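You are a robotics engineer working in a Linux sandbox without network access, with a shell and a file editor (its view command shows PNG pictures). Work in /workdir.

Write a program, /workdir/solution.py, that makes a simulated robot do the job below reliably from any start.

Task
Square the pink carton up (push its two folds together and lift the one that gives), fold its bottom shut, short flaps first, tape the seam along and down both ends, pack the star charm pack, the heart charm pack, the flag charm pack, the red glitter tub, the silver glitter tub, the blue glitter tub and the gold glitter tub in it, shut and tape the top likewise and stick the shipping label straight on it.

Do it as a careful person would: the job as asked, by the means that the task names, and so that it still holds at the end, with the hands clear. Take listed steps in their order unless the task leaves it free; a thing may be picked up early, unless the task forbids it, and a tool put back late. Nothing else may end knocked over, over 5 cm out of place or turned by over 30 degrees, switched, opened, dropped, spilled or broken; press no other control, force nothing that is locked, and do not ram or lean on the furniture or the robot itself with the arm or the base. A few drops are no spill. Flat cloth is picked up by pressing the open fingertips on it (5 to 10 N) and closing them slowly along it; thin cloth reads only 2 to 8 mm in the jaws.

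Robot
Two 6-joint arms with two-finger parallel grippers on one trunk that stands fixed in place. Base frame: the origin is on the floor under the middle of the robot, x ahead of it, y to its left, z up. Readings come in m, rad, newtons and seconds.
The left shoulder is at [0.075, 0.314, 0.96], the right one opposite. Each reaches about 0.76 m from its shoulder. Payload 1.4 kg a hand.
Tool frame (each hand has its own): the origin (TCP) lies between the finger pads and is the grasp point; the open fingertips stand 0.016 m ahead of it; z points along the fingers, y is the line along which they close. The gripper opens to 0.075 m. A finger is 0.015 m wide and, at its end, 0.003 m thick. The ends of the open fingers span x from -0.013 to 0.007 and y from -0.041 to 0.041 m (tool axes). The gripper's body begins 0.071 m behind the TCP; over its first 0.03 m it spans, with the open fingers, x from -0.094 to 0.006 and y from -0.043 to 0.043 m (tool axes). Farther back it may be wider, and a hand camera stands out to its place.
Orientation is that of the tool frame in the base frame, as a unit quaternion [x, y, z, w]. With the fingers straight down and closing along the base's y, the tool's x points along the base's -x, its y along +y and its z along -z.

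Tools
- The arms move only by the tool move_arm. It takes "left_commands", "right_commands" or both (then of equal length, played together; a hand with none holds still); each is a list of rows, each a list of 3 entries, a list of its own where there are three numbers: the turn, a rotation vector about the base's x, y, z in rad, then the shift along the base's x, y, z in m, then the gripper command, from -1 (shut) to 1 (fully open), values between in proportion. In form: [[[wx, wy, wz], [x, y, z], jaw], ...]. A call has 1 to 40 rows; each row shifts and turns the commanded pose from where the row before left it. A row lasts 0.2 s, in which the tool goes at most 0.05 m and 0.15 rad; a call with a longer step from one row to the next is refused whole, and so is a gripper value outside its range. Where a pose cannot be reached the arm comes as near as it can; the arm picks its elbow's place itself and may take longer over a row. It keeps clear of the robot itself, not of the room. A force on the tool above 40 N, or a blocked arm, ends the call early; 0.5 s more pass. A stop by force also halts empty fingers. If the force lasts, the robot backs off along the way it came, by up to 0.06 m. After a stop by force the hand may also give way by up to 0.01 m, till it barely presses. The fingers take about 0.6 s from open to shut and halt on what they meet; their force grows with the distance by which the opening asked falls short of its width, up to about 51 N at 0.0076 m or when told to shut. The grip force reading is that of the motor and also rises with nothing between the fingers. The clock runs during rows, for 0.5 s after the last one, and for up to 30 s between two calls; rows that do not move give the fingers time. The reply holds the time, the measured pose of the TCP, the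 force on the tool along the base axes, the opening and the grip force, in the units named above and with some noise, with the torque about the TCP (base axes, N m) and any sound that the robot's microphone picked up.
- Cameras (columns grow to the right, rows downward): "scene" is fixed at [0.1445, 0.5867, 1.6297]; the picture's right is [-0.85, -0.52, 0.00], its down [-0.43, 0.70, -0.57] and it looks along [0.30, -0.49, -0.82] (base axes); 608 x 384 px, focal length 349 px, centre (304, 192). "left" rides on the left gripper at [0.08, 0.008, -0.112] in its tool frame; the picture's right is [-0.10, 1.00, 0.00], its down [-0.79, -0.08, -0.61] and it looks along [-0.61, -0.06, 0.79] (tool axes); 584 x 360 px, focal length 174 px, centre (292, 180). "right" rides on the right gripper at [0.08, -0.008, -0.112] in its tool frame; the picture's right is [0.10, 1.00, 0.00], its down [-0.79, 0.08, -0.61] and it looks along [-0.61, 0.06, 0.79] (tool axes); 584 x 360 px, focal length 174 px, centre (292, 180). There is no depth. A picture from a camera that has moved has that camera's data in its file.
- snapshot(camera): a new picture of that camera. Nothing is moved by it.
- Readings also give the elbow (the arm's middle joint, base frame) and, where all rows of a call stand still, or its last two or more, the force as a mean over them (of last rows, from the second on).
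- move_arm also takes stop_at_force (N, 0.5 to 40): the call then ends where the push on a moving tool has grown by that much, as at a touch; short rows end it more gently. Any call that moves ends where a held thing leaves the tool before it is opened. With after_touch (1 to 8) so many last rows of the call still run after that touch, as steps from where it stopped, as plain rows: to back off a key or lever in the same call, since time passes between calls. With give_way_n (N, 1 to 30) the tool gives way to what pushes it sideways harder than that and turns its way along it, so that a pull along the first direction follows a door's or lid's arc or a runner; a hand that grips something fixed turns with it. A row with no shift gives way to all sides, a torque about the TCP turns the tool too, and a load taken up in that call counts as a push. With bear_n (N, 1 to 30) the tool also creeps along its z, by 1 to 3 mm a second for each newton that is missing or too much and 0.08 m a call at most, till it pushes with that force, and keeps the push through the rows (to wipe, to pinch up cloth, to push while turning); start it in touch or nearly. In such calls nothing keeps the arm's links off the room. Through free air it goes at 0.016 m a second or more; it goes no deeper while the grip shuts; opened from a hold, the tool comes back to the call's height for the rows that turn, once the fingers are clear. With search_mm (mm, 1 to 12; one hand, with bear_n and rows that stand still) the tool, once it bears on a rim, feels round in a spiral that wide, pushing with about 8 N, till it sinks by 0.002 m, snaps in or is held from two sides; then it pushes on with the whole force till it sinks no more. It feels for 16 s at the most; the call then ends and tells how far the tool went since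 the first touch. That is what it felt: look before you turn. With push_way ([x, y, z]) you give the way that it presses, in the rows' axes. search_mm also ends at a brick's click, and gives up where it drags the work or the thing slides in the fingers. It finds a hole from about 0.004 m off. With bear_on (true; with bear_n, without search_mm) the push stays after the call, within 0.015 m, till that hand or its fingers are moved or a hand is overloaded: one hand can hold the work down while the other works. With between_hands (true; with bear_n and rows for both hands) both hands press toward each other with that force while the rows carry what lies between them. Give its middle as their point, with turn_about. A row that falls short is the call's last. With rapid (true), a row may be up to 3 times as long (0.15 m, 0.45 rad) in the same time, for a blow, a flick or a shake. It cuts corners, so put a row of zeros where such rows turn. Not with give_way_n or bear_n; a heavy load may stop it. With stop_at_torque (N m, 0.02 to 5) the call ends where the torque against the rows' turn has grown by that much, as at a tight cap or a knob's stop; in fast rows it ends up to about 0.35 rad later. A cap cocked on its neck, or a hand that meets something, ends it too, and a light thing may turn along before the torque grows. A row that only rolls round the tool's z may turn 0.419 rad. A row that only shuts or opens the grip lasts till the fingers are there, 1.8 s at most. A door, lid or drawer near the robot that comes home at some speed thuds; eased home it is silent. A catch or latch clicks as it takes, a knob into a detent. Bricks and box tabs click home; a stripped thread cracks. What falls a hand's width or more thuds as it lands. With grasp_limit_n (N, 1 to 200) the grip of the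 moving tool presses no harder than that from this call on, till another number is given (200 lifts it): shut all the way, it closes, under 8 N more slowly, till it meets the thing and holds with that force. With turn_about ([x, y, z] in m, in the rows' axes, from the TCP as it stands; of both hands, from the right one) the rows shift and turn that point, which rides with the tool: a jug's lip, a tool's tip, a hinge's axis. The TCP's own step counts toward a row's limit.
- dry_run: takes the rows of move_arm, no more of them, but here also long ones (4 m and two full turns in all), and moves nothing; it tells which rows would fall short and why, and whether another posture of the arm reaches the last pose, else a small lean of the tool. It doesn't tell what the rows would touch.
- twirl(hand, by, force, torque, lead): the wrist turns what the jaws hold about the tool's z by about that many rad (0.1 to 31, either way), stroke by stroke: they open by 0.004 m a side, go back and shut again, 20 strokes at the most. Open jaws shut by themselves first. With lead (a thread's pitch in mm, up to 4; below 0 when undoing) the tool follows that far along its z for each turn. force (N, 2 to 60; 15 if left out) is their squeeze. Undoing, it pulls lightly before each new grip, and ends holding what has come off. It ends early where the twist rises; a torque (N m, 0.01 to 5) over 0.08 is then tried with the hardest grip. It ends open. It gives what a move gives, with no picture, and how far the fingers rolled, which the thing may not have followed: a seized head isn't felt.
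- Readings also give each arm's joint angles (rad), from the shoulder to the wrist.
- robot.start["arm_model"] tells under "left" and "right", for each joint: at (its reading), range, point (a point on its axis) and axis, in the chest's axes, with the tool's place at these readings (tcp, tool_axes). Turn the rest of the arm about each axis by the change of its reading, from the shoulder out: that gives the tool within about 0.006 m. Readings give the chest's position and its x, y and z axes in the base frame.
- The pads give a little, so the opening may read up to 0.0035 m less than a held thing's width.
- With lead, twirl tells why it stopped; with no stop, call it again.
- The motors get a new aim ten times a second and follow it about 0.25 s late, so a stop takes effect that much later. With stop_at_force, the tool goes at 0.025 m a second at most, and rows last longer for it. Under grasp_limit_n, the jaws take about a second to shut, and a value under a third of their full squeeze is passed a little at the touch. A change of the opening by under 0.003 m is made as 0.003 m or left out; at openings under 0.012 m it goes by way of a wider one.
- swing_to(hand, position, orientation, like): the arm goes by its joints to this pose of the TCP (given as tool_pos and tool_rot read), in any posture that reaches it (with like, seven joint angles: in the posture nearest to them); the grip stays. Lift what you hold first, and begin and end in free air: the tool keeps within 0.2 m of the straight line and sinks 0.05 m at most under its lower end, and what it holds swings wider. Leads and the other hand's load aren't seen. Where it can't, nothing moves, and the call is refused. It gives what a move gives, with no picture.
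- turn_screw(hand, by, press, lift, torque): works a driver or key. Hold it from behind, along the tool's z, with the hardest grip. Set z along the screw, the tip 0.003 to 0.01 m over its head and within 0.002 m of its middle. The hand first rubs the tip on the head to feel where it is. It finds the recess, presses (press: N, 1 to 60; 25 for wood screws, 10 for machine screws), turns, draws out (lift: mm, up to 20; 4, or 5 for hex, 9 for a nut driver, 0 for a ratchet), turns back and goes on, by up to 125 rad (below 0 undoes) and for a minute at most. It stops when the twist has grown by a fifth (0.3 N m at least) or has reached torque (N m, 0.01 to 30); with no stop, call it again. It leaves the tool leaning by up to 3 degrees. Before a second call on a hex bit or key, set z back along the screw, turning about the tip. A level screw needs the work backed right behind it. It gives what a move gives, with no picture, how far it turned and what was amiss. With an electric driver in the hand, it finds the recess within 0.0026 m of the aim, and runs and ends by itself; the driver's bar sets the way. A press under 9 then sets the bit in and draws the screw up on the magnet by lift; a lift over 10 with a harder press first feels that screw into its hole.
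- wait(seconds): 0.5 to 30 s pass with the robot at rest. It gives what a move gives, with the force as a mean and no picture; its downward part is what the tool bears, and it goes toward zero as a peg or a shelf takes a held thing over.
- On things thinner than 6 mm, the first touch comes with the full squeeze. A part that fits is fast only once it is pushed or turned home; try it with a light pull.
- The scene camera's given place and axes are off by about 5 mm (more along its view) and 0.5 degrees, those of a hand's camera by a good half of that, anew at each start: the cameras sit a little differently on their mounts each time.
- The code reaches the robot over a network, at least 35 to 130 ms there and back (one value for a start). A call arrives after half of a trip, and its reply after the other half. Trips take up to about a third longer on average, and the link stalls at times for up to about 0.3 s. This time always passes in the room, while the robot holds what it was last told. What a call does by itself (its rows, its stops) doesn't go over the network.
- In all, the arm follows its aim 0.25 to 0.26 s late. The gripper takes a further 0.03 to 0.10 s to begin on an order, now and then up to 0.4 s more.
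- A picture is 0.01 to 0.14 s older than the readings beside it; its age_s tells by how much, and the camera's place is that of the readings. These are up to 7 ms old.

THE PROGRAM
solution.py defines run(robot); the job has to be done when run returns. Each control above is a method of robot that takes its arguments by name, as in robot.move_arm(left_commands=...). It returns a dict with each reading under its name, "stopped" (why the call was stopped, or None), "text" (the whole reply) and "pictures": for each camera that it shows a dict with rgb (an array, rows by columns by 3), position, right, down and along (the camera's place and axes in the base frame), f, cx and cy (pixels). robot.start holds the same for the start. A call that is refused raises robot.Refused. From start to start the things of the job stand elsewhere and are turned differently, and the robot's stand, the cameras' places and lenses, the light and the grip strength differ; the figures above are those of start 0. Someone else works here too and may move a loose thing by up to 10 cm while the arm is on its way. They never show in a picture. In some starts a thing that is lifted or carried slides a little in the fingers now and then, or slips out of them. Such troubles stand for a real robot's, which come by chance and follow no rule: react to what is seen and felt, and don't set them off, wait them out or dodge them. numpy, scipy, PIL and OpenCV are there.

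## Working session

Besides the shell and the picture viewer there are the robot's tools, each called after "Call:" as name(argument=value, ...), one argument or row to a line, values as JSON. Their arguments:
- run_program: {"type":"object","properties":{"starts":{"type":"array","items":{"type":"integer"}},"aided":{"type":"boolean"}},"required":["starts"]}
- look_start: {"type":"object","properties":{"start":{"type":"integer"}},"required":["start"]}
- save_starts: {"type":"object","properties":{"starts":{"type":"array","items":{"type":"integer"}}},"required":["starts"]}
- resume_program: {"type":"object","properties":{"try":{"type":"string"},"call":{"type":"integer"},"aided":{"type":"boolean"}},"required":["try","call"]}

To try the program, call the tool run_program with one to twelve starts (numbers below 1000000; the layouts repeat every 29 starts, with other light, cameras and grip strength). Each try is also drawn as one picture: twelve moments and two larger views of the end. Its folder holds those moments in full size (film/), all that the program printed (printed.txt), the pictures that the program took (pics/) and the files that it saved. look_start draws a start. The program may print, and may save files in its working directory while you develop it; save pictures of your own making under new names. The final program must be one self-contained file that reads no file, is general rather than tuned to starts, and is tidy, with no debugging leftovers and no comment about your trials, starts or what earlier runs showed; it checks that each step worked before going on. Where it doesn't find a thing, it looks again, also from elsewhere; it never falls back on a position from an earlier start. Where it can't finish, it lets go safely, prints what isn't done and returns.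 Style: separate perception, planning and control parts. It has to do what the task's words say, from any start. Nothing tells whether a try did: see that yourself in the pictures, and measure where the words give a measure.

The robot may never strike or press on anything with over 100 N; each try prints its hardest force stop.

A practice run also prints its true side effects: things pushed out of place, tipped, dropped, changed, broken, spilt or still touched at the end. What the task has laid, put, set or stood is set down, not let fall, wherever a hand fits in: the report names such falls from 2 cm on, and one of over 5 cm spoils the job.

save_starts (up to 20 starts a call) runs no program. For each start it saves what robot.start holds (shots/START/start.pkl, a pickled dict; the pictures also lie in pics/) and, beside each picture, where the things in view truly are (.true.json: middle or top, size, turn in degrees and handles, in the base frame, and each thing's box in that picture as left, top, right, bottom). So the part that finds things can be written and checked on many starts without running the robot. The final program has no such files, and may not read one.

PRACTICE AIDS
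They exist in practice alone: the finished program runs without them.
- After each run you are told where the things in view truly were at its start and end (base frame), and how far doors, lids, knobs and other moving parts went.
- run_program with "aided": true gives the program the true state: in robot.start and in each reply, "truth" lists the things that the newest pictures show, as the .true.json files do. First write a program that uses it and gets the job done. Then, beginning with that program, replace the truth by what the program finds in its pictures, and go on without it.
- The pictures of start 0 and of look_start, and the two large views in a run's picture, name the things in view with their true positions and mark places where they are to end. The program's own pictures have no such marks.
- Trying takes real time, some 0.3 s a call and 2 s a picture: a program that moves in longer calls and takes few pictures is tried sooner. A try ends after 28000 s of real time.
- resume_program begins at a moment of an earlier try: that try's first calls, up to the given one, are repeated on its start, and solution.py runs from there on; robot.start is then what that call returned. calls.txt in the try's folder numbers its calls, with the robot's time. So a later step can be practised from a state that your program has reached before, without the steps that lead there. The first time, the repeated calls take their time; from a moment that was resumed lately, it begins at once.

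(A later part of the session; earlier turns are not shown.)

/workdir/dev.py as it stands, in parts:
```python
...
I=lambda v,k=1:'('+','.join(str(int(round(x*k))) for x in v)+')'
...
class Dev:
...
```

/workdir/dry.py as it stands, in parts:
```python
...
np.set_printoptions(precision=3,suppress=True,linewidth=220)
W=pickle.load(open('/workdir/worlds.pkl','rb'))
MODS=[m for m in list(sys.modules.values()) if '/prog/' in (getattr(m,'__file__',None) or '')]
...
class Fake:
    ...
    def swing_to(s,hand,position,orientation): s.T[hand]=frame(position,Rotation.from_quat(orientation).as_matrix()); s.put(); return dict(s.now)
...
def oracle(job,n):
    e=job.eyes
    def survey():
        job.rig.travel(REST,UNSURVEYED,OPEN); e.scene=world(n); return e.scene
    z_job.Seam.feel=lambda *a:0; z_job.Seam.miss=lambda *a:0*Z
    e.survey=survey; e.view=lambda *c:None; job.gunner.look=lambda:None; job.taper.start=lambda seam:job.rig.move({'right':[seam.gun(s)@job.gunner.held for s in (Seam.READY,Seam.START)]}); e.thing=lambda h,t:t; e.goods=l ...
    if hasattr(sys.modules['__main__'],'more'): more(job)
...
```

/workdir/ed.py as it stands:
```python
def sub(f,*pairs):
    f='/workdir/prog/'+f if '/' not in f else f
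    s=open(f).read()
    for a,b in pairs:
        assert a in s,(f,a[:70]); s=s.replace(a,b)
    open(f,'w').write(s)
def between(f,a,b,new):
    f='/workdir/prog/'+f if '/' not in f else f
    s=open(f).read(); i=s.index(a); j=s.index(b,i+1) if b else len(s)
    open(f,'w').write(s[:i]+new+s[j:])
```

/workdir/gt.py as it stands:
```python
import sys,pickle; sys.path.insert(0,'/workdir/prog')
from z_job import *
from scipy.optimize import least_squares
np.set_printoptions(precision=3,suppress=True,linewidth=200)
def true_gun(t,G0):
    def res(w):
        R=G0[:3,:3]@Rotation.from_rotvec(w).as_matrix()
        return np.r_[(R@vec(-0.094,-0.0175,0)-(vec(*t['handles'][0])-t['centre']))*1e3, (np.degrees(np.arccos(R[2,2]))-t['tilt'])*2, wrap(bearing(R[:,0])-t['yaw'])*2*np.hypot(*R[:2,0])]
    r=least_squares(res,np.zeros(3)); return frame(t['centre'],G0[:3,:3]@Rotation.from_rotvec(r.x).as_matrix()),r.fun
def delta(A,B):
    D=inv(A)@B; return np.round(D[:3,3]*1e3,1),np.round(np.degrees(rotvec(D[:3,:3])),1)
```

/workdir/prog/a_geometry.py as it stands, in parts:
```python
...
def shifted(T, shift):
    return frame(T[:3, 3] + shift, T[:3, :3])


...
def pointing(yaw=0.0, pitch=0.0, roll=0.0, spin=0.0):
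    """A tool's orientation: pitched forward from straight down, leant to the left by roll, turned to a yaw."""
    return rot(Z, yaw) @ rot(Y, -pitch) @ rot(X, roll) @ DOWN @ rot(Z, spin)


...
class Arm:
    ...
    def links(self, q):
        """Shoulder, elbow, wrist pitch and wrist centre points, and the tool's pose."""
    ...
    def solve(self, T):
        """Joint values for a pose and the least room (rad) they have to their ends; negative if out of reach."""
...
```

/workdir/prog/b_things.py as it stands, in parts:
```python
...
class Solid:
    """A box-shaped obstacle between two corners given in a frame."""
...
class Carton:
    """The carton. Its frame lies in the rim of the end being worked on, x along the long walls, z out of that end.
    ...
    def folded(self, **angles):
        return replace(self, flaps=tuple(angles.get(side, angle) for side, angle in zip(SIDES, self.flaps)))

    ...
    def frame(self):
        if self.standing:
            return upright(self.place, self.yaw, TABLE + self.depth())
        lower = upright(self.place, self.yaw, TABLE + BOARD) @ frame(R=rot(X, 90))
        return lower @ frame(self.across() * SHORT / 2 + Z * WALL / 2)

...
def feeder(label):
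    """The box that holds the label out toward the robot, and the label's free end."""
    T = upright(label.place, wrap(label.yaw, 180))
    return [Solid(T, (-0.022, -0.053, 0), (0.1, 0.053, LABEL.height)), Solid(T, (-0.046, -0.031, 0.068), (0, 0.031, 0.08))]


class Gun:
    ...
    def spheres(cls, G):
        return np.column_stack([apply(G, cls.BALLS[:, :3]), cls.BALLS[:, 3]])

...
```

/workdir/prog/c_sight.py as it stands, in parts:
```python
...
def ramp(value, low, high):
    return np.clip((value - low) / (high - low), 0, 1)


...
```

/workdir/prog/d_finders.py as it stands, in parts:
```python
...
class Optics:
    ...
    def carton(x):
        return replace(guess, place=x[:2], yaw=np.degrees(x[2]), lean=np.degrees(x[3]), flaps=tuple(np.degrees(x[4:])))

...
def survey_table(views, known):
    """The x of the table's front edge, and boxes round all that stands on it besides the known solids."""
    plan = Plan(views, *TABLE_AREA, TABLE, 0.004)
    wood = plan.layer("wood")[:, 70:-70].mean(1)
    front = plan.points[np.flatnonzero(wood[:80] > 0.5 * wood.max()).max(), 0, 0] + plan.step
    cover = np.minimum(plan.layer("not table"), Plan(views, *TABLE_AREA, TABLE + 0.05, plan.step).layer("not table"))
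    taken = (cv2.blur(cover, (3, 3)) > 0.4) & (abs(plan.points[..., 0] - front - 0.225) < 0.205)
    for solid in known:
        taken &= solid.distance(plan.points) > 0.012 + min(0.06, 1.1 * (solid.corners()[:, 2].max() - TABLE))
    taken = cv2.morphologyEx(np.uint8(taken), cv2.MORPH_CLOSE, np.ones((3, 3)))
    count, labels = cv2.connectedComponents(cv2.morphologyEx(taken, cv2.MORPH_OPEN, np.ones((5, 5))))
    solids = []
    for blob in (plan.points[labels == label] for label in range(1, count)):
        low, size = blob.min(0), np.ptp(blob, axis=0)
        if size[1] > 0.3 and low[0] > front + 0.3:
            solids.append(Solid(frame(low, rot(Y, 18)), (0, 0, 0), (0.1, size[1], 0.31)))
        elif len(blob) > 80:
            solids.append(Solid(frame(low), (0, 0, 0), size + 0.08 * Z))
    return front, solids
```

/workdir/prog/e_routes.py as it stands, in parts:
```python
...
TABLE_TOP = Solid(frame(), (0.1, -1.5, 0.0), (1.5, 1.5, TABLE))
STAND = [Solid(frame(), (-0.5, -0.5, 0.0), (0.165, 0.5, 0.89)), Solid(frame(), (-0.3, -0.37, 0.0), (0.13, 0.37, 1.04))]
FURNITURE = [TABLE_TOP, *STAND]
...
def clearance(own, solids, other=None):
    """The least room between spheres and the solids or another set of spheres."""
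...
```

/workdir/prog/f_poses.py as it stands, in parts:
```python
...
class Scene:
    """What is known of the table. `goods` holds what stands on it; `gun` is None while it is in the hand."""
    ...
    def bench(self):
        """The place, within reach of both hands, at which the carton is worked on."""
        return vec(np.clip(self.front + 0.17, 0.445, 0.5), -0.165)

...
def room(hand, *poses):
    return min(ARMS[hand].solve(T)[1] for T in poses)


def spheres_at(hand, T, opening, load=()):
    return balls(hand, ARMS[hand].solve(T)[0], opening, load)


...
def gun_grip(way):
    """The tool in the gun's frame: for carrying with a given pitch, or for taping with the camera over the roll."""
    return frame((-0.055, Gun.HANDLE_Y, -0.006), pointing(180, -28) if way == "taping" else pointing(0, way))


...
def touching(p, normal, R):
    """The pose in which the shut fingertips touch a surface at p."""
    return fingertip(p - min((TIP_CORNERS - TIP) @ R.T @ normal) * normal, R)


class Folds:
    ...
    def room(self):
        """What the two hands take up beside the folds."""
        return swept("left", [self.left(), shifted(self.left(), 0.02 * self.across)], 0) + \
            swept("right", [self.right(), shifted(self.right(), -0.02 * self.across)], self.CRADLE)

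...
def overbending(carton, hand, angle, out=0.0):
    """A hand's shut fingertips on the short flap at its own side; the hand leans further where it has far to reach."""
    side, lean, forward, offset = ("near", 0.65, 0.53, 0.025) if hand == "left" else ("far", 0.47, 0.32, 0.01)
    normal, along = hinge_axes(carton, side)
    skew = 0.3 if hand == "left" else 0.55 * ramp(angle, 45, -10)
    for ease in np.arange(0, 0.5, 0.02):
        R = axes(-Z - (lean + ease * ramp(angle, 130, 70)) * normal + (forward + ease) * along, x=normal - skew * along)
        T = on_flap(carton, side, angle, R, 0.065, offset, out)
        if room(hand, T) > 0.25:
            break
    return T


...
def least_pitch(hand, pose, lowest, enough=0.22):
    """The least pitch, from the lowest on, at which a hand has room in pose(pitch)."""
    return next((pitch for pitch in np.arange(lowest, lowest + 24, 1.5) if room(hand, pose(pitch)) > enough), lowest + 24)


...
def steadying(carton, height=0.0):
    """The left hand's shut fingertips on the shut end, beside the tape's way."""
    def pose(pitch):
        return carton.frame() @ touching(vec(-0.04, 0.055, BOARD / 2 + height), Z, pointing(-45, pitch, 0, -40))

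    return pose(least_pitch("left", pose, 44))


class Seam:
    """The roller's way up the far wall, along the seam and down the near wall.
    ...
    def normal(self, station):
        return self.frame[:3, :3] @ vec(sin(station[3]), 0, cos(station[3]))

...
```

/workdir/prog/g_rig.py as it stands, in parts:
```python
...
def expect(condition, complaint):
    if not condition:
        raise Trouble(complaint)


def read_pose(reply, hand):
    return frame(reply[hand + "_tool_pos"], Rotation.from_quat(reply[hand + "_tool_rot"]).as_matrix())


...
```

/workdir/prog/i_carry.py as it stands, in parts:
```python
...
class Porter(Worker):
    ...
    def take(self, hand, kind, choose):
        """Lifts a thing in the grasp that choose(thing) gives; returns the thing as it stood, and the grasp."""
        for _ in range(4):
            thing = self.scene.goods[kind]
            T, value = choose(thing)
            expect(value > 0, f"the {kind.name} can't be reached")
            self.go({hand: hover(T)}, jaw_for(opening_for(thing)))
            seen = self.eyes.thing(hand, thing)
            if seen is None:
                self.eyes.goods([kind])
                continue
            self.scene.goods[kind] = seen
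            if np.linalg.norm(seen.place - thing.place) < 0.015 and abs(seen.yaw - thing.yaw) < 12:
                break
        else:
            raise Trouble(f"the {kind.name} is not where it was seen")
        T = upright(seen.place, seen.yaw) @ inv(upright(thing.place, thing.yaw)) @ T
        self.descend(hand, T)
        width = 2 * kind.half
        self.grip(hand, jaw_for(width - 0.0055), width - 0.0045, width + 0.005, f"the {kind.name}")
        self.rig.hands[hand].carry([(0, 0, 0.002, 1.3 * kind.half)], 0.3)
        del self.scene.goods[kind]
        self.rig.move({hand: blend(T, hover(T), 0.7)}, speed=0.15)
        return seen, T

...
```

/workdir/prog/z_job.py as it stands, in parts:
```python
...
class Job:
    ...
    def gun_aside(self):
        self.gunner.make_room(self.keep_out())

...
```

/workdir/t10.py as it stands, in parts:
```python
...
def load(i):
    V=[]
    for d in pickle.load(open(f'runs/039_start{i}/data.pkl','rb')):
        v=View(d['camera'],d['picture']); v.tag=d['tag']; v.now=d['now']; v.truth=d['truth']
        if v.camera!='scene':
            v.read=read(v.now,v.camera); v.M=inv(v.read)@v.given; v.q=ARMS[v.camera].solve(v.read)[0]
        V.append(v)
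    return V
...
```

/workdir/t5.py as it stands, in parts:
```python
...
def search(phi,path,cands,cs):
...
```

View /workdir/v/a.png

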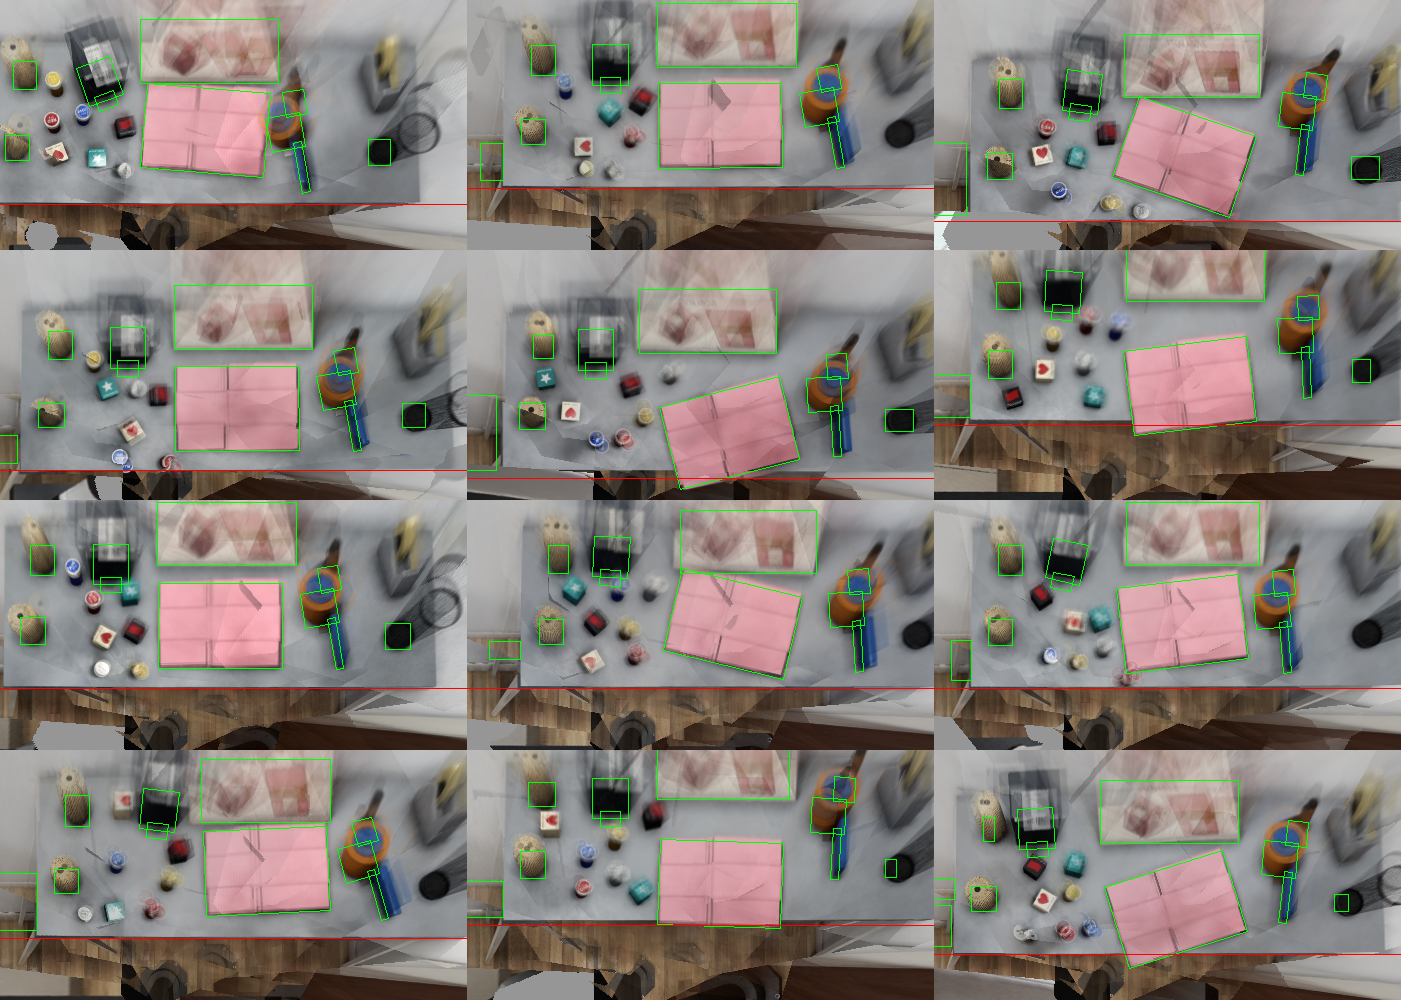

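```bash
cd /workdir; python3 - <<'E'
from ed import *
sub('d_finders.py',('size + 0.08 * Z','size + 0.085 * Z'))
E
cat > t46.py <<'E'
import dry,sys
from dry import *
import j_folds
def trial(n,slant,bx,by=-0.165,floored=True):
    r=Fake(n); job=r.job=Job(r); oracle(job,n); job.survey(); s=job.eyes.scene
    job.gun_aside(); s.goods={}; s.packed=GOODS; j_folds.SLANT=slant
    Scene.bench=lambda self:vec(bx,by)
    s.carton=Carton(s.bench(),-78,floored=floored).folded(near=73,far=73,right=-10)
    out=[]
    for step in (job.folder.start_long_flap,job.folder.fold_long_flaps,job.taper.prepare,job.taper.tape):
        r.worst={}
        try: step()
        except Trouble as e: out.append(f'   TROUBLE {e} {[f"{f.name}:{f.lineno}" for f in traceback.extract_tb(e.__traceback__)][1:3]}'); break
        lim={'room l':0.15,'room r':0.15,'clutter':0.004,'arms':0.015}
        out+=[f'{k} {v:.3f}@{w}' for k,(v,w) in r.worst.items() if v<lim.get(k,-9)]
    print(n,slant,bx,by,*out,sep=' | ',flush=True)
if __name__=='__main__':
    for slant in (-50,-56,-62):
        for n,bx in ((6,0.445),(6,0.465),(10,0.5)): trial(n,slant,bx)
E
python3 t46.py
```

```text
6 | -50 | 0.445 | -0.165 | clutter -0.048@press:18/r23 | arms 0.012@press:18
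6 | -50 | 0.465 | -0.165 | clutter -0.030@press:18/r23 | arms 0.006@press:18
10 | -50 | 0.5 | -0.165 | clutter -0.010@press:18/r22
6 | -56 | 0.445 | -0.165 | clutter -0.028@press:18/r23 | arms -0.013@press:18
6 | -56 | 0.465 | -0.165 | clutter -0.014@press:18/r22 | arms -0.009@press:18
10 | -56 | 0.5 | -0.165 | room l -0.177@tape:76 | arms 0.008@press:18
6 | -62 | 0.445 | -0.165 | clutter -0.005@press:18/r22 | arms -0.027@press:18
6 | -62 | 0.465 | -0.165 | room l -0.201@tape:76 | arms -0.007@press:18
10 | -62 | 0.5 | -0.165 | room l -0.486@tape:76 | arms -0.022@press:18
```

```bash
cd /workdir; cat > t47.py <<'E'
from gt import *
import sys,time
held=gun_grip('taping'); load=Gun.spheres(inv(held))
ST=Seam.RISE[-1:]+Seam.RUN+Seam.FALL[::2]+Seam.CUT
CASES=[(0.445,-66),(0.465,-62),(0.5,-56)]
def setup(bx,yaw,by=-0.165):
    c=Carton(vec(bx,by),yaw,floored=True).folded(left=90,right=90,near=90,far=90); s=Seam(c)
    B=np.vstack([spheres_at('right',s.gun(x)@held,0.023,load) for x in ST]); return c,B
def pose(c,v,h=0): return c.frame()@touching(vec(v[0],v[1],BOARD/2+h),Z,pointing(*v[2:]))
far=[Solid(frame(),(9,9,9),(10,10,10))]
def score(c,B,v,show=False):
    T=pose(c,v); L=spheres_at('left',T,0)
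    r=room('left',T,pose(c,v,0.04)); a=clearance(L,far,B); st=clearance(L,STAND); tilt=np.degrees(np.arccos(-T[2,2]))
    if show: print('   ',np.round(v*[1e3,1e3,1,1,1,1]),'room %.2f arms %.3f stand %.3f tilt %.0f  right-stand %.3f'%(r,a,st,tilt,clearance(B,STAND)))
    return min((r-0.1)*0.15,a,st,(62-tilt)*0.003)-0.00003*tilt
LO,HI=vec(-.095,.045,-90,0,-50,-90),vec(.05,.062,30,65,30,90)
if __name__=='__main__':
  rng=np.random.default_rng(1)
  for bx,yaw,by in ((0.445,-66,-.165),(0.445,-66,-.1),(0.465,-62,-.165),(0.5,-56,-.165),(0.5,-56,-.12),(0.5,-40,-.165)):
    c,B=setup(bx,yaw,by); print(bx,yaw,by); res=[]
    score(c,B,vec(-.04,.055,-45,44,0,-40),True)
    for k in range(3):
        v=vec(-.04,.055,-45,44,0,-40) if k==0 else LO+(HI-LO)*rng.random(6); best=score(c,B,v)
        for i in range(900):
            w=np.clip(v+(HI-LO)*rng.normal(size=6)*rng.choice([.02,.06,.2])*(rng.random(6)<.6),LO,HI); t=score(c,B,w)
            if t>best: best,v=t,w
        score(c,B,v,True)
E
python3 t47.py
```

```text
0.445 -66 -0.165
    [-40.  55. -45.  44.   0. -40.] room -0.51 arms -0.045 stand 0.116 tilt 44  right-stand 0.015
    [-95.  54. -36.  62.   2. -36.] room 0.52 arms -0.000 stand 0.113 tilt 62  right-stand 0.015
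    [-94.  58.   3.  55. -32.  -5.] room 0.53 arms 0.000 stand 0.112 tilt 61  right-stand 0.015
    [-95.  62.  30.  40. -50.   6.] room 0.56 arms 0.002 stand 0.113 tilt 60  right-stand 0.015
0.445 -66 -0.1
    [-40.  55. -45.  44.   0. -40.] room -0.30 arms -0.071 stand 0.130 tilt 44  right-stand 0.015
    [-95.  62. -51.  58.  18. -55.] room 0.54 arms -0.000 stand 0.121 tilt 59  right-stand 0.015
    [-95.  62. -58.  36.  30. -82.] room 0.89 arms -0.001 stand 0.116 tilt 46  right-stand 0.015
    [-95.  62. -45.  61.   8. -23.] room 0.48 arms 0.000 stand 0.120 tilt 61  right-stand 0.015
0.465 -62 -0.165
    [-40.  55. -45.  44.   0. -40.] room -0.51 arms -0.037 stand 0.119 tilt 44  right-stand 0.015
    [-95.  62. -28.  58.   0. -71.] room 0.65 arms 0.009 stand 0.116 tilt 58  right-stand 0.015
    [-95.  62. -64.  53.  30. -88.] room 0.64 arms 0.009 stand 0.116 tilt 59  right-stand 0.015
    [-95.  62.  30.  41. -47. -28.] room 0.64 arms 0.009 stand 0.116 tilt 59  right-stand 0.015
0.5 -56 -0.165
    [-40.  55. -45.  44.   0. -40.] room -0.57 arms -0.024 stand 0.124 tilt 44  right-stand 0.014
    [-95.  62. -27.  56.  -6. -71.] room 0.66 arms 0.016 stand 0.121 tilt 56  right-stand 0.014
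    [-95.  62. -30.  56.  -4. -72.] room 0.66 arms 0.016 stand 0.121 tilt 56  right-stand 0.014
    [-95.  60. -51.  57.   7. -90.] room 0.20 arms 0.015 stand 0.134 tilt 57  right-stand 0.014
0.5 -56 -0.12
    [-40.  55. -45.  44.   0. -40.] room -0.43 arms -0.041 stand 0.132 tilt 44  right-stand 0.018
    [-95.  62. -21.  57.  -6. -66.] room 0.67 arms 0.013 stand 0.122 tilt 57  right-stand 0.018
    [-53.  58.  -3.  17.  21. -90.] room 0.44 arms -0.046 stand 0.093 tilt 27  right-stand 0.018
    [-95.  62. -14.  57. -13. -52.] room 0.65 arms 0.013 stand 0.121 tilt 58  right-stand 0.018
0.5 -40 -0.165
    [-40.  55. -45.  44.   0. -40.] room 0.11 arms 0.007 stand 0.107 tilt 44  right-stand -0.024
    [-17.  62. -42.  53.  -0. -49.] room 0.31 arms 0.027 stand 0.114 tilt 53  right-stand -0.024
    [-24.  55. -90.   2.  11.  90.] room -0.19 arms -0.042 stand 0.092 tilt 11  right-stand -0.024
    [-74.  62. -44.  53. -13. -90.] room 0.27 arms 0.024 stand 0.128 tilt 54  right-stand -0.024
```

```bash
cd /workdir; cat > solution.py <<'E'
import sys; sys.path.insert(0,'/workdir')
from dev import *
def run(robot):
    now=read_pose(robot.start,'right'); held=gun_grip('taping'); k=0
    for bx,yaw in ((0.445,-40),(0.445,-50),(0.445,-58),(0.5,-40),(0.5,-50)):
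        s=Seam(Carton(vec(bx,-0.165),yaw,floored=True)); T=s.gun(Seam.FALL[-1])@held
        hi=shifted(T,0.12*Z)
        robot.swing_to(hand='right',position=hi[:3,3].tolist(),orientation=Rotation.from_matrix(hi[:3,:3]).as_quat().tolist())
        r=robot.dry_run(right_commands=[[[0,0,0],[0,0,-0.01],1]]*18)
        if k==0: print(r['text'][:600])
        k+=1
        m=re.search(r'[Rr]ows? (\d+)',r['text']); n=int(m[1]) if m else 18
        Tn=shifted(hi,-0.01*n*Z); L=ARMS['right'].links(ARMS['right'].solve(Tn)[0])
        print(bx,yaw,'first short row',n,'model clearance',round(clearance(spheres_at('right',Tn,0.075),STAND),3),'pitch pt',L[2],'centre',L[3],r['text'][:150])
E
```

```text
(no output)
```

Call:
run_program(
  starts=[6],
  aided=true,
)

```text
start 6: the program ran to its end; ended at 6 s after 10 calls; force stops 0; side effects: none; picture: runs/050_start6/film.png
truly, at the start (base frame, m): pink carton middle [0.425, -0.185, 0.742], turned -90.0 degrees; star charm pack middle [0.478, 0.131, 0.753], turned -69.0 degrees; pink carton inside top [0.38, -0.185, 0.818], turned -90.0 degrees; heart charm pack middle [0.355, 0.06, 0.753], turned -59.0 degrees; flag charm pack middle [0.457, -0.022, 0.753], turned -179.0 degrees; red glitter tub middle [0.265, -0.044, 0.758], turned -135.0 degrees; silver glitter tub middle [0.473, 0.048, 0.758], turned -3.0 degrees; blue glitter tub middle [0.278, 0.086, 0.758], turned 88.0 degrees; gold glitter tub middle [0.552, 0.169, 0.758], turned 70.0 degrees; shipping label middle [0.573, 0.07, 0.815], turned -90.0 degrees; pink carton left bottom flap middle [0.34, -0.15, 0.748], turned to 0.0 degrees (shut 90.0, open 0.0); pink carton front bottom flap middle [0.336, -0.185, 0.742], turned to 0.0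 degrees (shut 90.0, open 0.0); pink carton left wall middle [0.425, -0.15, 0.748], turned to 2.0 degrees (shut 90.0, open 0.0); pink carton back bottom flap middle [0.336, -0.335, 0.751], turned to 0.0 degrees (shut 90.0, open 0.0); pink carton left top flap middle [0.51, -0.15, 0.748], turned to 0.0 degrees (shut 90.0, open 0.0); pink carton back wall middle [0.425, -0.335, 0.751], turned to 178.0 degrees (shut 90.0, open 0.0)
truly, at the end (base frame, m): pink carton middle [0.425, -0.185, 0.742], turned -90.0 degrees; star charm pack middle [0.478, 0.131, 0.753], turned -69.0 degrees; pink carton inside top [0.38, -0.185, 0.818], turned -90.0 degrees; heart charm pack middle [0.355, 0.06, 0.753], turned -59.0 degrees; flag charm pack middle [0.457, -0.022, 0.753], turned -179.0 degrees; red glitter tub middle [0.265, -0.044, 0.758], turned -135.0 degrees; silver glitter tub middle [0.473, 0.048, 0.758], turned -3.0 degrees; blue glitter tub middle [0.278, 0.086, 0.758], turned 88.0 degrees; gold glitter tub middle [0.552, 0.169, 0.758], turned 70.0 degrees; shipping label middle [0.573, 0.07, 0.815], turned -90.0 degrees; ball of twine middle [0.4, 0.3, 0.775], turned 40.0 degrees; pink carton left bottom flap middle [0.34, -0.15, 0.748], turned to 0.0 degrees (shut 90.0, open 0.0); pink carton left wall middle [0.425, -0.15, 0.748], turned to 2.0 degrees (shut 90.0, open 0.0); pink carton front bottom flap middle [0.336, -0.185, 0.742], turned to 0.0 degrees (shut 90.0, open 0.0); label feeder middle [0.611, 0.07, 0.777], turned -90.0 degrees; pink carton left top flap middle [0.51, -0.15, 0.748], turned to 0.0 degrees (shut 90.0, open 0.0)
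truly, parts that move: pink carton left bottom flap turns from 90 (shut) to 0 (open) degrees: 0 at the start, 0 to 0 on the way, 0 at the end; pink carton front bottom flap turns from 90 (shut) to 0 (open) degrees: 0 at the start, 0 to 0 on the way, 0 at the end; pink carton left wall turns from 90 (shut) to 0 (open) degrees: 2 at the start, 2 to 2 on the way, 2 at the end; pink carton back bottom flap turns from 90 (shut) to 0 (open) degrees: 0 at the start, 0 to 0 on the way, 0 at the end; pink carton left top flap turns from 90 (shut) to 0 (open) degrees: 0 at the start, 0 to 0 on the way, 0 at the end; pink carton back wall turns from 90 (shut) to 0 (open) degrees: 178 at the start, 178 to 178 on the way, 178 at the end; pink carton front top flap turns from 90 (shut) to 0 (open) degrees: 0 at the start, 0 to 0 on the way, 0 at the end
every row is in reach
0.445 -40 first short row 18 model clearance -0.081 pitch pt [ 0.094 -0.102  0.994] centre [ 0.105 -0.037  0.96 ] every row is in reach
0.445 -50 first short row 18 model clearance -0.056 pitch pt [ 0.119 -0.041  0.999] centre [0.133 0.02  0.96 ] every row is in reach
0.445 -58 first short row 18 model clearance -0.034 pitch pt [0.145 0.004 1.004] centre [0.162 0.062 0.96 ] every row is in reach
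0.5 -40 first short row 18 model clearance -0.041 pitch pt [ 0.136 -0.101  0.989] centre [ 0.16  -0.037  0.96 ] every row is in reach
0.5 -50 first short row 18 model clearance -0.025 pitch pt [ 0.163 -0.041  0.993] centre [0.188 0.02  0.96 ] every row is in reach
```

View /workdir/runs/050_start6/film.png

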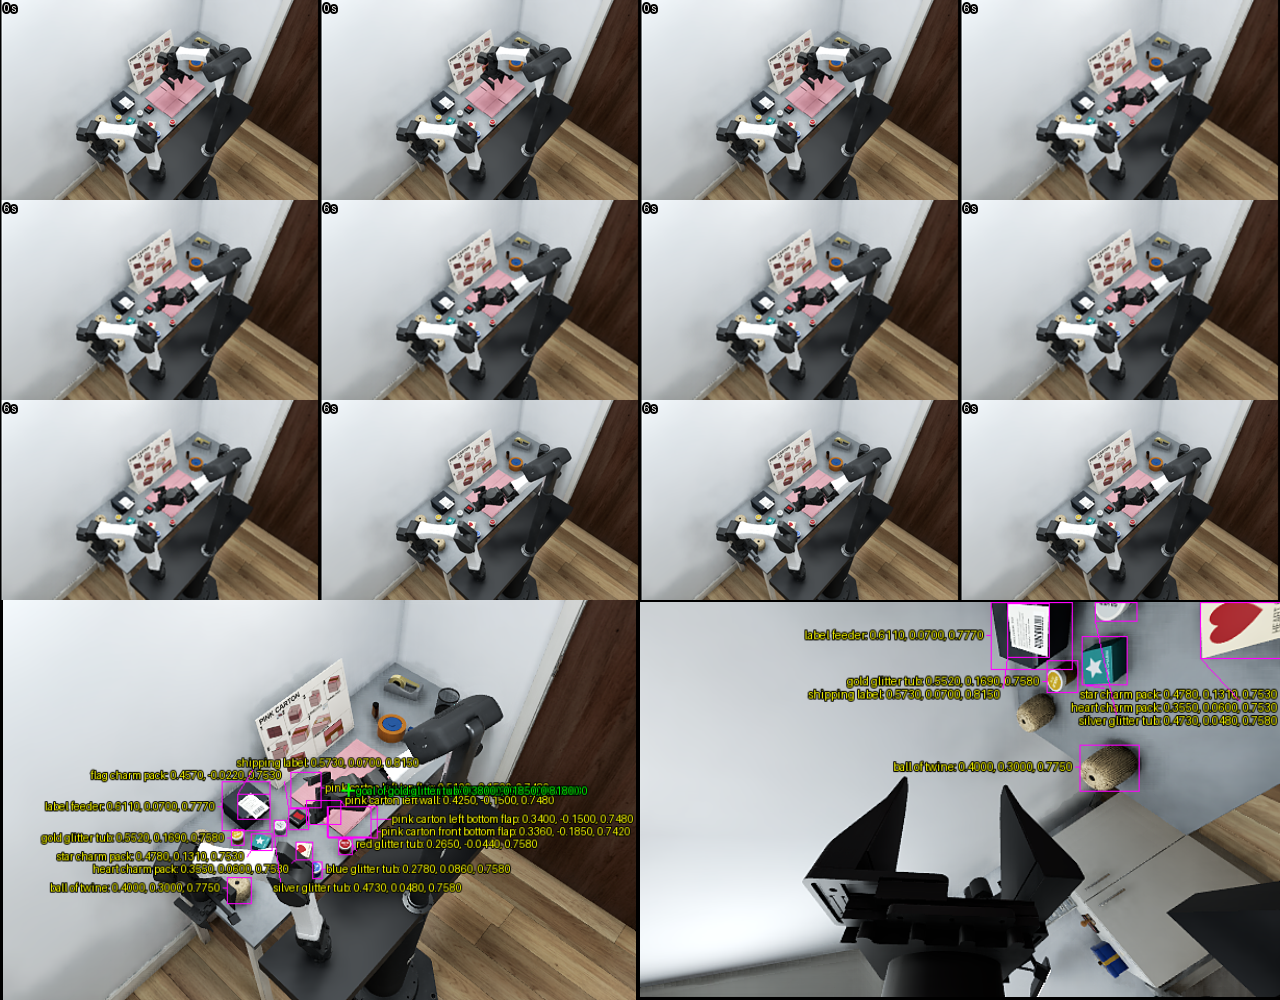

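```bash
cd /workdir; grep -rh -i "body\|itself" runs/*/printed.txt | cut -c1-330 | sort | uniq -c | sort -rn | head
```

```text
      1 STOP None [('right hand o', "row 2 (row 2: the arm would meet the robot's body; short by 0.003 m and 0.0 rad)")]
      1 STOP None [('right hand o', "row 1 (row 1: the arm would meet the robot's body; short by 0.009 m and 0.035 rad)")]
      1 STOP None [('right hand o', "row 1 (row 1: the arm would meet the robot's body; short by 0.008 m and 0.052 rad)")]
      1 STOP None [('right hand o', "row 1 (row 1: the arm would meet the robot's body; short by 0.005 m and 0.052 rad)")]
```

```bash
cd /workdir; cat > solution.py <<'E'
import sys; sys.path.insert(0,'/workdir')
from dev import *
def run(robot):
    held=gun_grip('taping')
    for bx,by,yaw in ((0.445,-0.165,-40),(0.445,-0.165,-52),(0.445,-0.1,-40)):
        s=Seam(Carton(vec(bx,by),yaw,floored=True)); T=s.gun(Seam.FALL[-1])@held
        hi=shifted(T,0.03*Z+0.02*X)
        robot.swing_to(hand='right',position=hi[:3,3].tolist(),orientation=Rotation.from_matrix(hi[:3,:3]).as_quat().tolist())
        for first,d in ((-0.03*Z,-X),(-0.02*X,-Z),(-0.08*Z,-X)):
            r=robot.dry_run(right_commands=[[[0,0,0],list(first),0]]+[[[0,0,0],list(0.01*d),0]]*22)
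            m=re.search(r'[Rr]ows? (\d+)',r['text']); n=int(m[1])-1 if m else 22
            Tn=shifted(hi,first+0.01*n*d); L=ARMS['right'].links(ARMS['right'].solve(Tn)[0])
            print(bx,by,yaw,'off',I(Tn[:3,3]-T[:3,3],1e3),'slab %.3f'%clearance(spheres_at('right',Tn,0.04),STAND[:1]),'elbow',I(L[1],1e3),'pitch',I(L[2],1e3),'centre',I(L[3],1e3),r['text'][:130].replace('\n',' '))
    print(' '*2600+'.')
E
```

```text
(no output)
```

Call:
run_program(
  starts=[6],
)

```text
start 6: the program ran to its end; ended at 4 s after 12 calls; force stops 0; side effects: none; picture: runs/051_start6/film.png
truly, at the start (base frame, m): pink carton middle [0.425, -0.185, 0.742], turned -90.0 degrees; star charm pack middle [0.478, 0.131, 0.753], turned -69.0 degrees; pink carton inside top [0.38, -0.185, 0.818], turned -90.0 degrees; heart charm pack middle [0.355, 0.06, 0.753], turned -59.0 degrees; flag charm pack middle [0.457, -0.022, 0.753], turned -179.0 degrees; red glitter tub middle [0.265, -0.044, 0.758], turned -135.0 degrees; silver glitter tub middle [0.473, 0.048, 0.758], turned -3.0 degrees; blue glitter tub middle [0.278, 0.086, 0.758], turned 88.0 degrees; gold glitter tub middle [0.552, 0.169, 0.758], turned 70.0 degrees; shipping label middle [0.573, 0.07, 0.815], turned -90.0 degrees; pink carton left bottom flap middle [0.34, -0.15, 0.748], turned to 0.0 degrees (shut 90.0, open 0.0); pink carton front bottom flap middle [0.336, -0.185, 0.742], turned to 0.0 degrees (shut 90.0, open 0.0); pink carton left wall middle [0.425, -0.15, 0.748], turned to 2.0 degrees (shut 90.0, open 0.0); pink carton back bottom flap middle [0.336, -0.335, 0.751], turned to 0.0 degrees (shut 90.0, open 0.0); pink carton left top flap middle [0.51, -0.15, 0.748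], turned to 0.0 degrees (shut 90.0, open 0.0); pink carton back wall middle [0.425, -0.335, 0.751], turned to 178.0 degrees (shut 90.0, open 0.0)
truly, at the end (base frame, m): pink carton middle [0.425, -0.185, 0.742], turned -90.0 degrees; star charm pack middle [0.478, 0.131, 0.753], turned -69.0 degrees; pink carton inside top [0.38, -0.185, 0.818], turned -90.0 degrees; heart charm pack middle [0.355, 0.06, 0.753], turned -59.0 degrees; flag charm pack middle [0.457, -0.022, 0.753], turned -179.0 degrees; red glitter tub middle [0.265, -0.044, 0.758], turned -135.0 degrees; silver glitter tub middle [0.473, 0.048, 0.758], turned -3.0 degrees; blue glitter tub middle [0.278, 0.086, 0.758], turned 88.0 degrees; gold glitter tub middle [0.552, 0.169, 0.758], turned 70.0 degrees; shipping label middle [0.573, 0.07, 0.815], turned -90.0 degrees; ball of twine middle [0.4, 0.3, 0.775], turned 40.0 degrees; pink carton left bottom flap middle [0.34, -0.15, 0.748], turned to 0.0 degrees (shut 90.0, open 0.0); pink carton left wall middle [0.425, -0.15, 0.748], turned to 2.0 degrees (shut 90.0, open 0.0); pink carton front bottom flap middle [0.336, -0.185, 0.742], turned to 0.0 degrees (shut 90.0, open 0.0); pink carton left top flap middle [0.51, -0.15, 0.748], turned to 0.0 degrees (shut 90.0, open 0.0); label feeder middle [0.611, 0.07, 0.777], turned -90.0 degrees
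truly, parts that move: pink carton left bottom flap turns from 90 (shut) to 0 (open) degrees: 0 at the start, 0 to 0 on the way, 0 at the end; pink carton front bottom flap turns from 90 (shut) to 0 (open) degrees: 0 at the start, 0 to 0 on the way, 0 at the end; pink carton left wall turns from 90 (shut) to 0 (open) degrees: 2 at the start, 2 to 2 on the way, 2 at the end; pink carton back bottom flap turns from 90 (shut) to 0 (open) degrees: 0 at the start, 0 to 0 on the way, 0 at the end; pink carton left top flap turns from 90 (shut) to 0 (open) degrees: 0 at the start, 0 to 0 on the way, 0 at the end; pink carton back wall turns from 90 (shut) to 0 (open) degrees: 178 at the start, 178 to 178 on the way, 178 at the end; pink carton front top flap turns from 90 (shut) to 0 (open) degrees: 0 at the start, 0 to 0 on the way, 0 at the end
                                                                                                                                                                                                                                                                                                                                                                                                                                                                                                                                                                                                                                                                                                                                                                                                                                                                                                                                                                                                                                                                                                                                                                                                                                                                                                                                                                                                                                                                                                                                                                                                           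                                                                                                                                                                                                                                                                                                                                                                                                                                                                                                                                                                                                                                                                                                                                                                                                                                                                                                                                                                                       .
```

```bash
cd /workdir; cat runs/051_start6/printed.txt | cut -c1-260 | head -12
```

```text
0.445 -0.165 -40 off (-90,0,0) slab 0.015 elbow (58,-287,1224) pitch (24,-88,1072) centre (15,-37,1020) right hand would fall short: row 12, 13, 14, 15, 16, 17, 18, 19, 20, 21, 22, 23 (row 12: the arm would meet the robot's body; shor
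0.445 -0.165 -40 off (0,0,-80) slab -0.027 elbow (79,-193,1209) pitch (94,-102,974) centre (105,-37,940) right hand would fall short: row 12, 13, 14, 15, 16, 17, 18, 19, 20, 21, 22, 23 (row 12: the arm would meet the robot's body; shor
0.445 -0.165 -40 off (-20,0,-50) slab -0.035 elbow (66,-235,1220) pitch (79,-101,1007) centre (85,-37,970) right hand would fall short: row 5, 6, 7, 8, 9, 10, 11, 12, 13, 14, 15, 16, 17, 18, 19, 20, 21, 22, 23 (row 5: the arm would meet 
0.445 -0.165 -52 off (-120,0,0) slab 0.015 elbow (50,-216,1216) pitch (23,-1,1086) centre (19,31,1020) right hand would fall short: row 15, 16, 17, 18, 19, 20, 21, 22, 23 (row 15: the arm would meet the robot's body; short by 0.008 m
0.445 -0.165 -52 off (0,0,-130) slab -0.046 elbow (104,-119,1165) pitch (125,-30,930) centre (139,31,890) right hand would fall short: row 17, 18, 19, 20, 21, 22, 23 (row 17: the arm would meet the robot's body; short by 0.005 m and 0.0
0.445 -0.165 -52 off (-60,0,-50) slab -0.035 elbow (66,-191,1208) pitch (76,-22,1021) centre (79,31,970) right hand would fall short: row 9, 10, 11, 12, 15, 16, 17, 18, 19, 20, 21, 22, 23 (row 9: the arm would meet the robot's body; sh
0.445 -0.1 -40 off (-90,0,0) slab 0.015 elbow (50,-228,1219) pitch (23,-26,1070) centre (15,28,1020) right hand would fall short: row 12, 13, 14, 15, 16, 17, 18, 19, 20, 21, 22, 23 (row 12: the arm would meet the robot's body; shor
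0.445 -0.1 -40 off (0,0,-80) slab -0.027 elbow (79,-160,1194) pitch (96,-36,975) centre (105,28,940) right hand would fall short: row 12, 13, 14, 15, 16, 17, 18, 19, 20, 21, 22, 23 (row 12: the arm would meet the robot's body; shor
0.445 -0.1 -40 off (-20,0,-50) slab -0.035 elbow (69,-189,1208) pitch (80,-35,1008) centre (85,28,970) right hand would fall short: row 5, 6, 7, 8, 9, 10, 11, 12, 13, 14, 15, 16, 17, 18, 19, 20, 21, 22, 23 (row 5: the arm would meet 
                                                                                                                                                                                                                                                                    
```

```bash
cd /workdir; python3 - <<'E'
from ed import *
sub('e_routes.py',('Solid(frame(), (-0.3, -0.37, 0.0), (0.13, 0.37, 1.04))]','Solid(frame(), (-0.3, -0.37, 0.0), (0.04, 0.37, 1.04))]'))
sub('f_poses.py',('touching(vec(-0.04, 0.055, BOARD / 2 + height), Z, pointing(-45, pitch, 0, -40))','touching(vec(-0.025, 0.055, BOARD / 2 + height), Z, pointing(-43, pitch, 0, -47))'),
('least_pitch("left", pose, 44)','least_pitch("left", pose, 47)'))
sub('i_carry.py',('expect(value > 0, f"the {kind.name} can\'t be reached")','expect(value > -0.5, f"the {kind.name} can\'t be reached")'))
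E
sed -i 's/worlds.pkl/worlds.pkl/' dry.py; export OMP_NUM_THREADS=1; python3 dry.py 0 1 4 6 7 8 > /tmp/a.txt & python3 dry.py 10 14 19 20 24 28 > /tmp/b.txt; wait; cat /tmp/a.txt /tmp/b.txt | grep -v "things -0.030@descend:25$"
```

```text
0
t=837 cpu=27
   lay the gun aside: things -0.005@descend:25
   fold the top's short flaps: room r -0.042@fold_short_flaps:91
   start the top's first long flap: clutter -0.001@start_long_flap:125/l15
1
t=922 cpu=29
   fold the top's short flaps: room r -0.021@fold_short_flaps:91
4
t=910 cpu=32
   square the carton up: clutter -0.018@square:28/l1
   lay it on its side: clutter 0.003@close:18/l4
   fold the top's short flaps: room r -0.048@fold_short_flaps:91
   start the top's first long flap: clutter -0.008@start_long_flap:125/l15
6
t=806 cpu=26
   lay the gun aside: things -0.005@descend:25
   lay it on its side: clutter 0.003@close:18/l4
   fold the top's short flaps: room r -0.048@fold_short_flaps:91
   start the top's first long flap: clutter -0.008@start_long_flap:125/l15
7
t=988 cpu=35
   lay the gun aside: things -0.005@descend:25
   square the carton up: clutter -0.022@square:39/l4
   stand it bottom up: clutter -0.083@stand:48/r11, room r 0.089@stand:48
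   lay it on its side: clutter 0.003@close:18/l4
   pack the star charm pack: clutter 0.002@descend:24/l4
   pack the blue glitter tub: clutter 0.003@take:63/l11
   fold the top's short flaps: room r -0.048@fold_short_flaps:91
   start the top's first long flap: clutter -0.008@start_long_flap:125/l15
8
t=932 cpu=29
   pack the red glitter tub: clutter -0.002@descend:24/l7
   fold the top's short flaps: room r -0.021@fold_short_flaps:91
10
t=857 cpu=25
   lay the gun aside: things -0.005@descend:25
   fold the top's short flaps: room r -0.021@fold_short_flaps:91
14
t=929 cpu=29
   pack the blue glitter tub: clutter -0.004@descend:24/l7
   fold the top's short flaps: room r -0.021@fold_short_flaps:91
19
t=907 cpu=31
   lay the gun aside: things -0.005@descend:25
   fold the top's short flaps: room r -0.021@fold_short_flaps:91
20
t=880 cpu=28
   fold the top's short flaps: room r -0.021@fold_short_flaps:91
24
t=183 cpu=6
   TROUBLE take the gun to tape the bottom: the right hand can't reach where it has to go ['prepare:39', 'take_for_taping:162', 'carry_to:197']
28
t=925 cpu=31
   lay the gun aside: things -0.005@descend:25
   pack the flag charm pack: clutter -0.000@descend:23/l7
   fold the top's short flaps: room r -0.042@fold_short_flaps:91
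   start the top's first long flap: clutter -0.001@start_long_flap:125/l15
```

```bash
cd /workdir; python3 - <<'E'
from ed import *
sub('f_poses.py',('else 0.55 * ramp(angle, 45, -10)','else 0.55 * ramp(angle, 85, 10) * carton.floored'))
E
python3 dry.py -f upright 6 10 | grep -v "things -0.030@descend:25$"; cat > solution.py <<'E'
import sys; sys.path.insert(0,'/workdir')
from dev import *
def run(robot):
    d=Dev(robot,verbose=('wide','star','heart'),peek=('wide','star'))
    s=d.job.eyes.scene; s.clutter=pickle.load(open('/workdir/worlds.pkl','rb'))[10][4]+feeder(s.label)
    d.run(last='heart')
E
```

```text
6
t=804 cpu=23
   start the top's first long flap: clutter -0.008@start_long_flap:125/l15
10
t=856 cpu=23
```

Call:
resume_program(
  try="049_start10",
  call=486,
  aided=true,
)

```text
start 10: the program ran to its end; ended at 659 s after 111 calls; force stops 0; side effects: none; picture: runs/052_start10/film.png
truly, at the start (base frame, m): pink carton middle [0.525, -0.135, 0.742], turned -90.0 degrees; star charm pack middle [0.608, 0.064, 0.753], turned 97.0 degrees; pink carton inside top [0.48, -0.135, 0.818], turned -90.0 degrees; heart charm pack middle [0.48, 0.141, 0.753], turned 152.0 degrees; flag charm pack middle [0.499, 0.049, 0.753], turned 60.0 degrees; red glitter tub middle [0.576, 0.169, 0.758], turned -143.0 degrees; silver glitter tub middle [0.391, 0.151, 0.758], turned -126.0 degrees; blue glitter tub middle [0.662, 0.222, 0.758], turned -32.0 degrees; gold glitter tub middle [0.388, 0.042, 0.758], turned 94.0 degrees; shipping label middle [0.673, 0.12, 0.815], turned -90.0 degrees; pink carton left bottom flap middle [0.44, -0.1, 0.748], turned to 0.0 degrees (shut 90.0, open 0.0); pink carton front bottom flap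 middle [0.436, -0.135, 0.742], turned to 0.0 degrees (shut 90.0, open 0.0); pink carton back bottom flap middle [0.436, -0.285, 0.751], turned to 0.0 degrees (shut 90.0, open 0.0); ball of twine middle [0.5, 0.35, 0.775], turned 40.0 degrees; pink carton left wall middle [0.525, -0.1, 0.748], turned to 2.0 degrees (shut 90.0, open 0.0); pink carton right bottom flap middle [0.44, -0.32, 0.744], turned to -0.0 degrees (shut 90.0, open 0.0)
truly, at the end (base frame, m): pink carton middle [0.579, -0.16, 0.792], turned -82.0 degrees; star charm pack middle [0.538, -0.099, 0.76], turned 177.0 degrees; pink carton inside top [0.503, -0.171, 0.748], turned -82.0 degrees; heart charm pack middle [0.552, -0.231, 0.76], turned 110.0 degrees; flag charm pack middle [0.409, 0.246, 0.753], turned 60.0 degrees; red glitter tub middle [0.576, 0.169, 0.758], turned -143.0 degrees; silver glitter tub middle [0.391, 0.151, 0.758], turned -126.0 degrees; blue glitter tub middle [0.662, 0.222, 0.758], turned -32.0 degrees; gold glitter tub middle [0.542, 0.245, 0.758], turned 154.0 degrees; shipping label middle [0.673, 0.12, 0.815], turned -90.0 degrees; pink carton right top flap middle [0.522, -0.301, 0.873], turned to -27.3 degrees (shut 90.0, open 0.0); pink carton front top flap middle [0.579, -0.16, 0.881], turned to -0.1 degrees (shut 90.0, open 0.0); pink carton back top flap middle [0.417, -0.188, 0.88], turned to -16.4 degrees (shut 90.0, open 0.0); pink carton right wall middle [0.519, -0.284, 0.793], turned to 87.8 degrees (shut 90.0, open 0.0); pink carton back wall middle [0.428, -0.187, 0.793], turned to 92.2 degrees (shut 90.0, open 0.0); pink carton left top flap middle [0.485, -0.046, 0.874], turned to -25.7 degrees (shut 90.0, open 0.0)
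truly, parts that move: pink carton left bottom flap turns from 90 (shut) to 0 (open) degrees: 0 at the start, 0 to 90 on the way, 89.8 at the end; pink carton front bottom flap turns from 90 (shut) to 0 (open) degrees: 0 at the start, 0 to 90.3 on the way, 90.1 at the end; pink carton back bottom flap turns from 90 (shut) to 0 (open) degrees: 0 at the start, 0 to 90.2 on the way, 89.9 at the end; pink carton left wall turns from 90 (shut) to 0 (open) degrees: 2 at the start, 2 to 87.8 on the way, 87.8 at the end; pink carton right bottom flap turns from 90 (shut) to 0 (open) degrees: -0 at the start, -0 to 90 on the way, 89.8 at the end; pink carton right wall turns from 90 (shut) to 0 (open) degrees: 87.8 at the start, 87.8 to 87.8 on the way, 87.8 at the end; pink carton back wall turns from 90 (shut) to 0 (open) degrees: 92.2 at the start, 92.2 to 92.2 on the way, 92.2 at the end; pink carton right top flap turns from 90 (shut) to 0 (open) degrees: 0 at the start, -58.3 to 0 on the way, -27.3 at the end
                                                                                                                                                                                                                                                                                                                                                                                                                                                                                                                                                                                                                                                                                                                                                                                                                                                                                                                                                                                                                                                                                                                                                                                                                                                                                                                                                                                                                                 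                                                                                                                                                                                                                                                                                                                                                                                                                                                                                                                                                                                                                                                                                                                                                                                                                                                                                                                                                                                                                                                                                                                                                                 .
```

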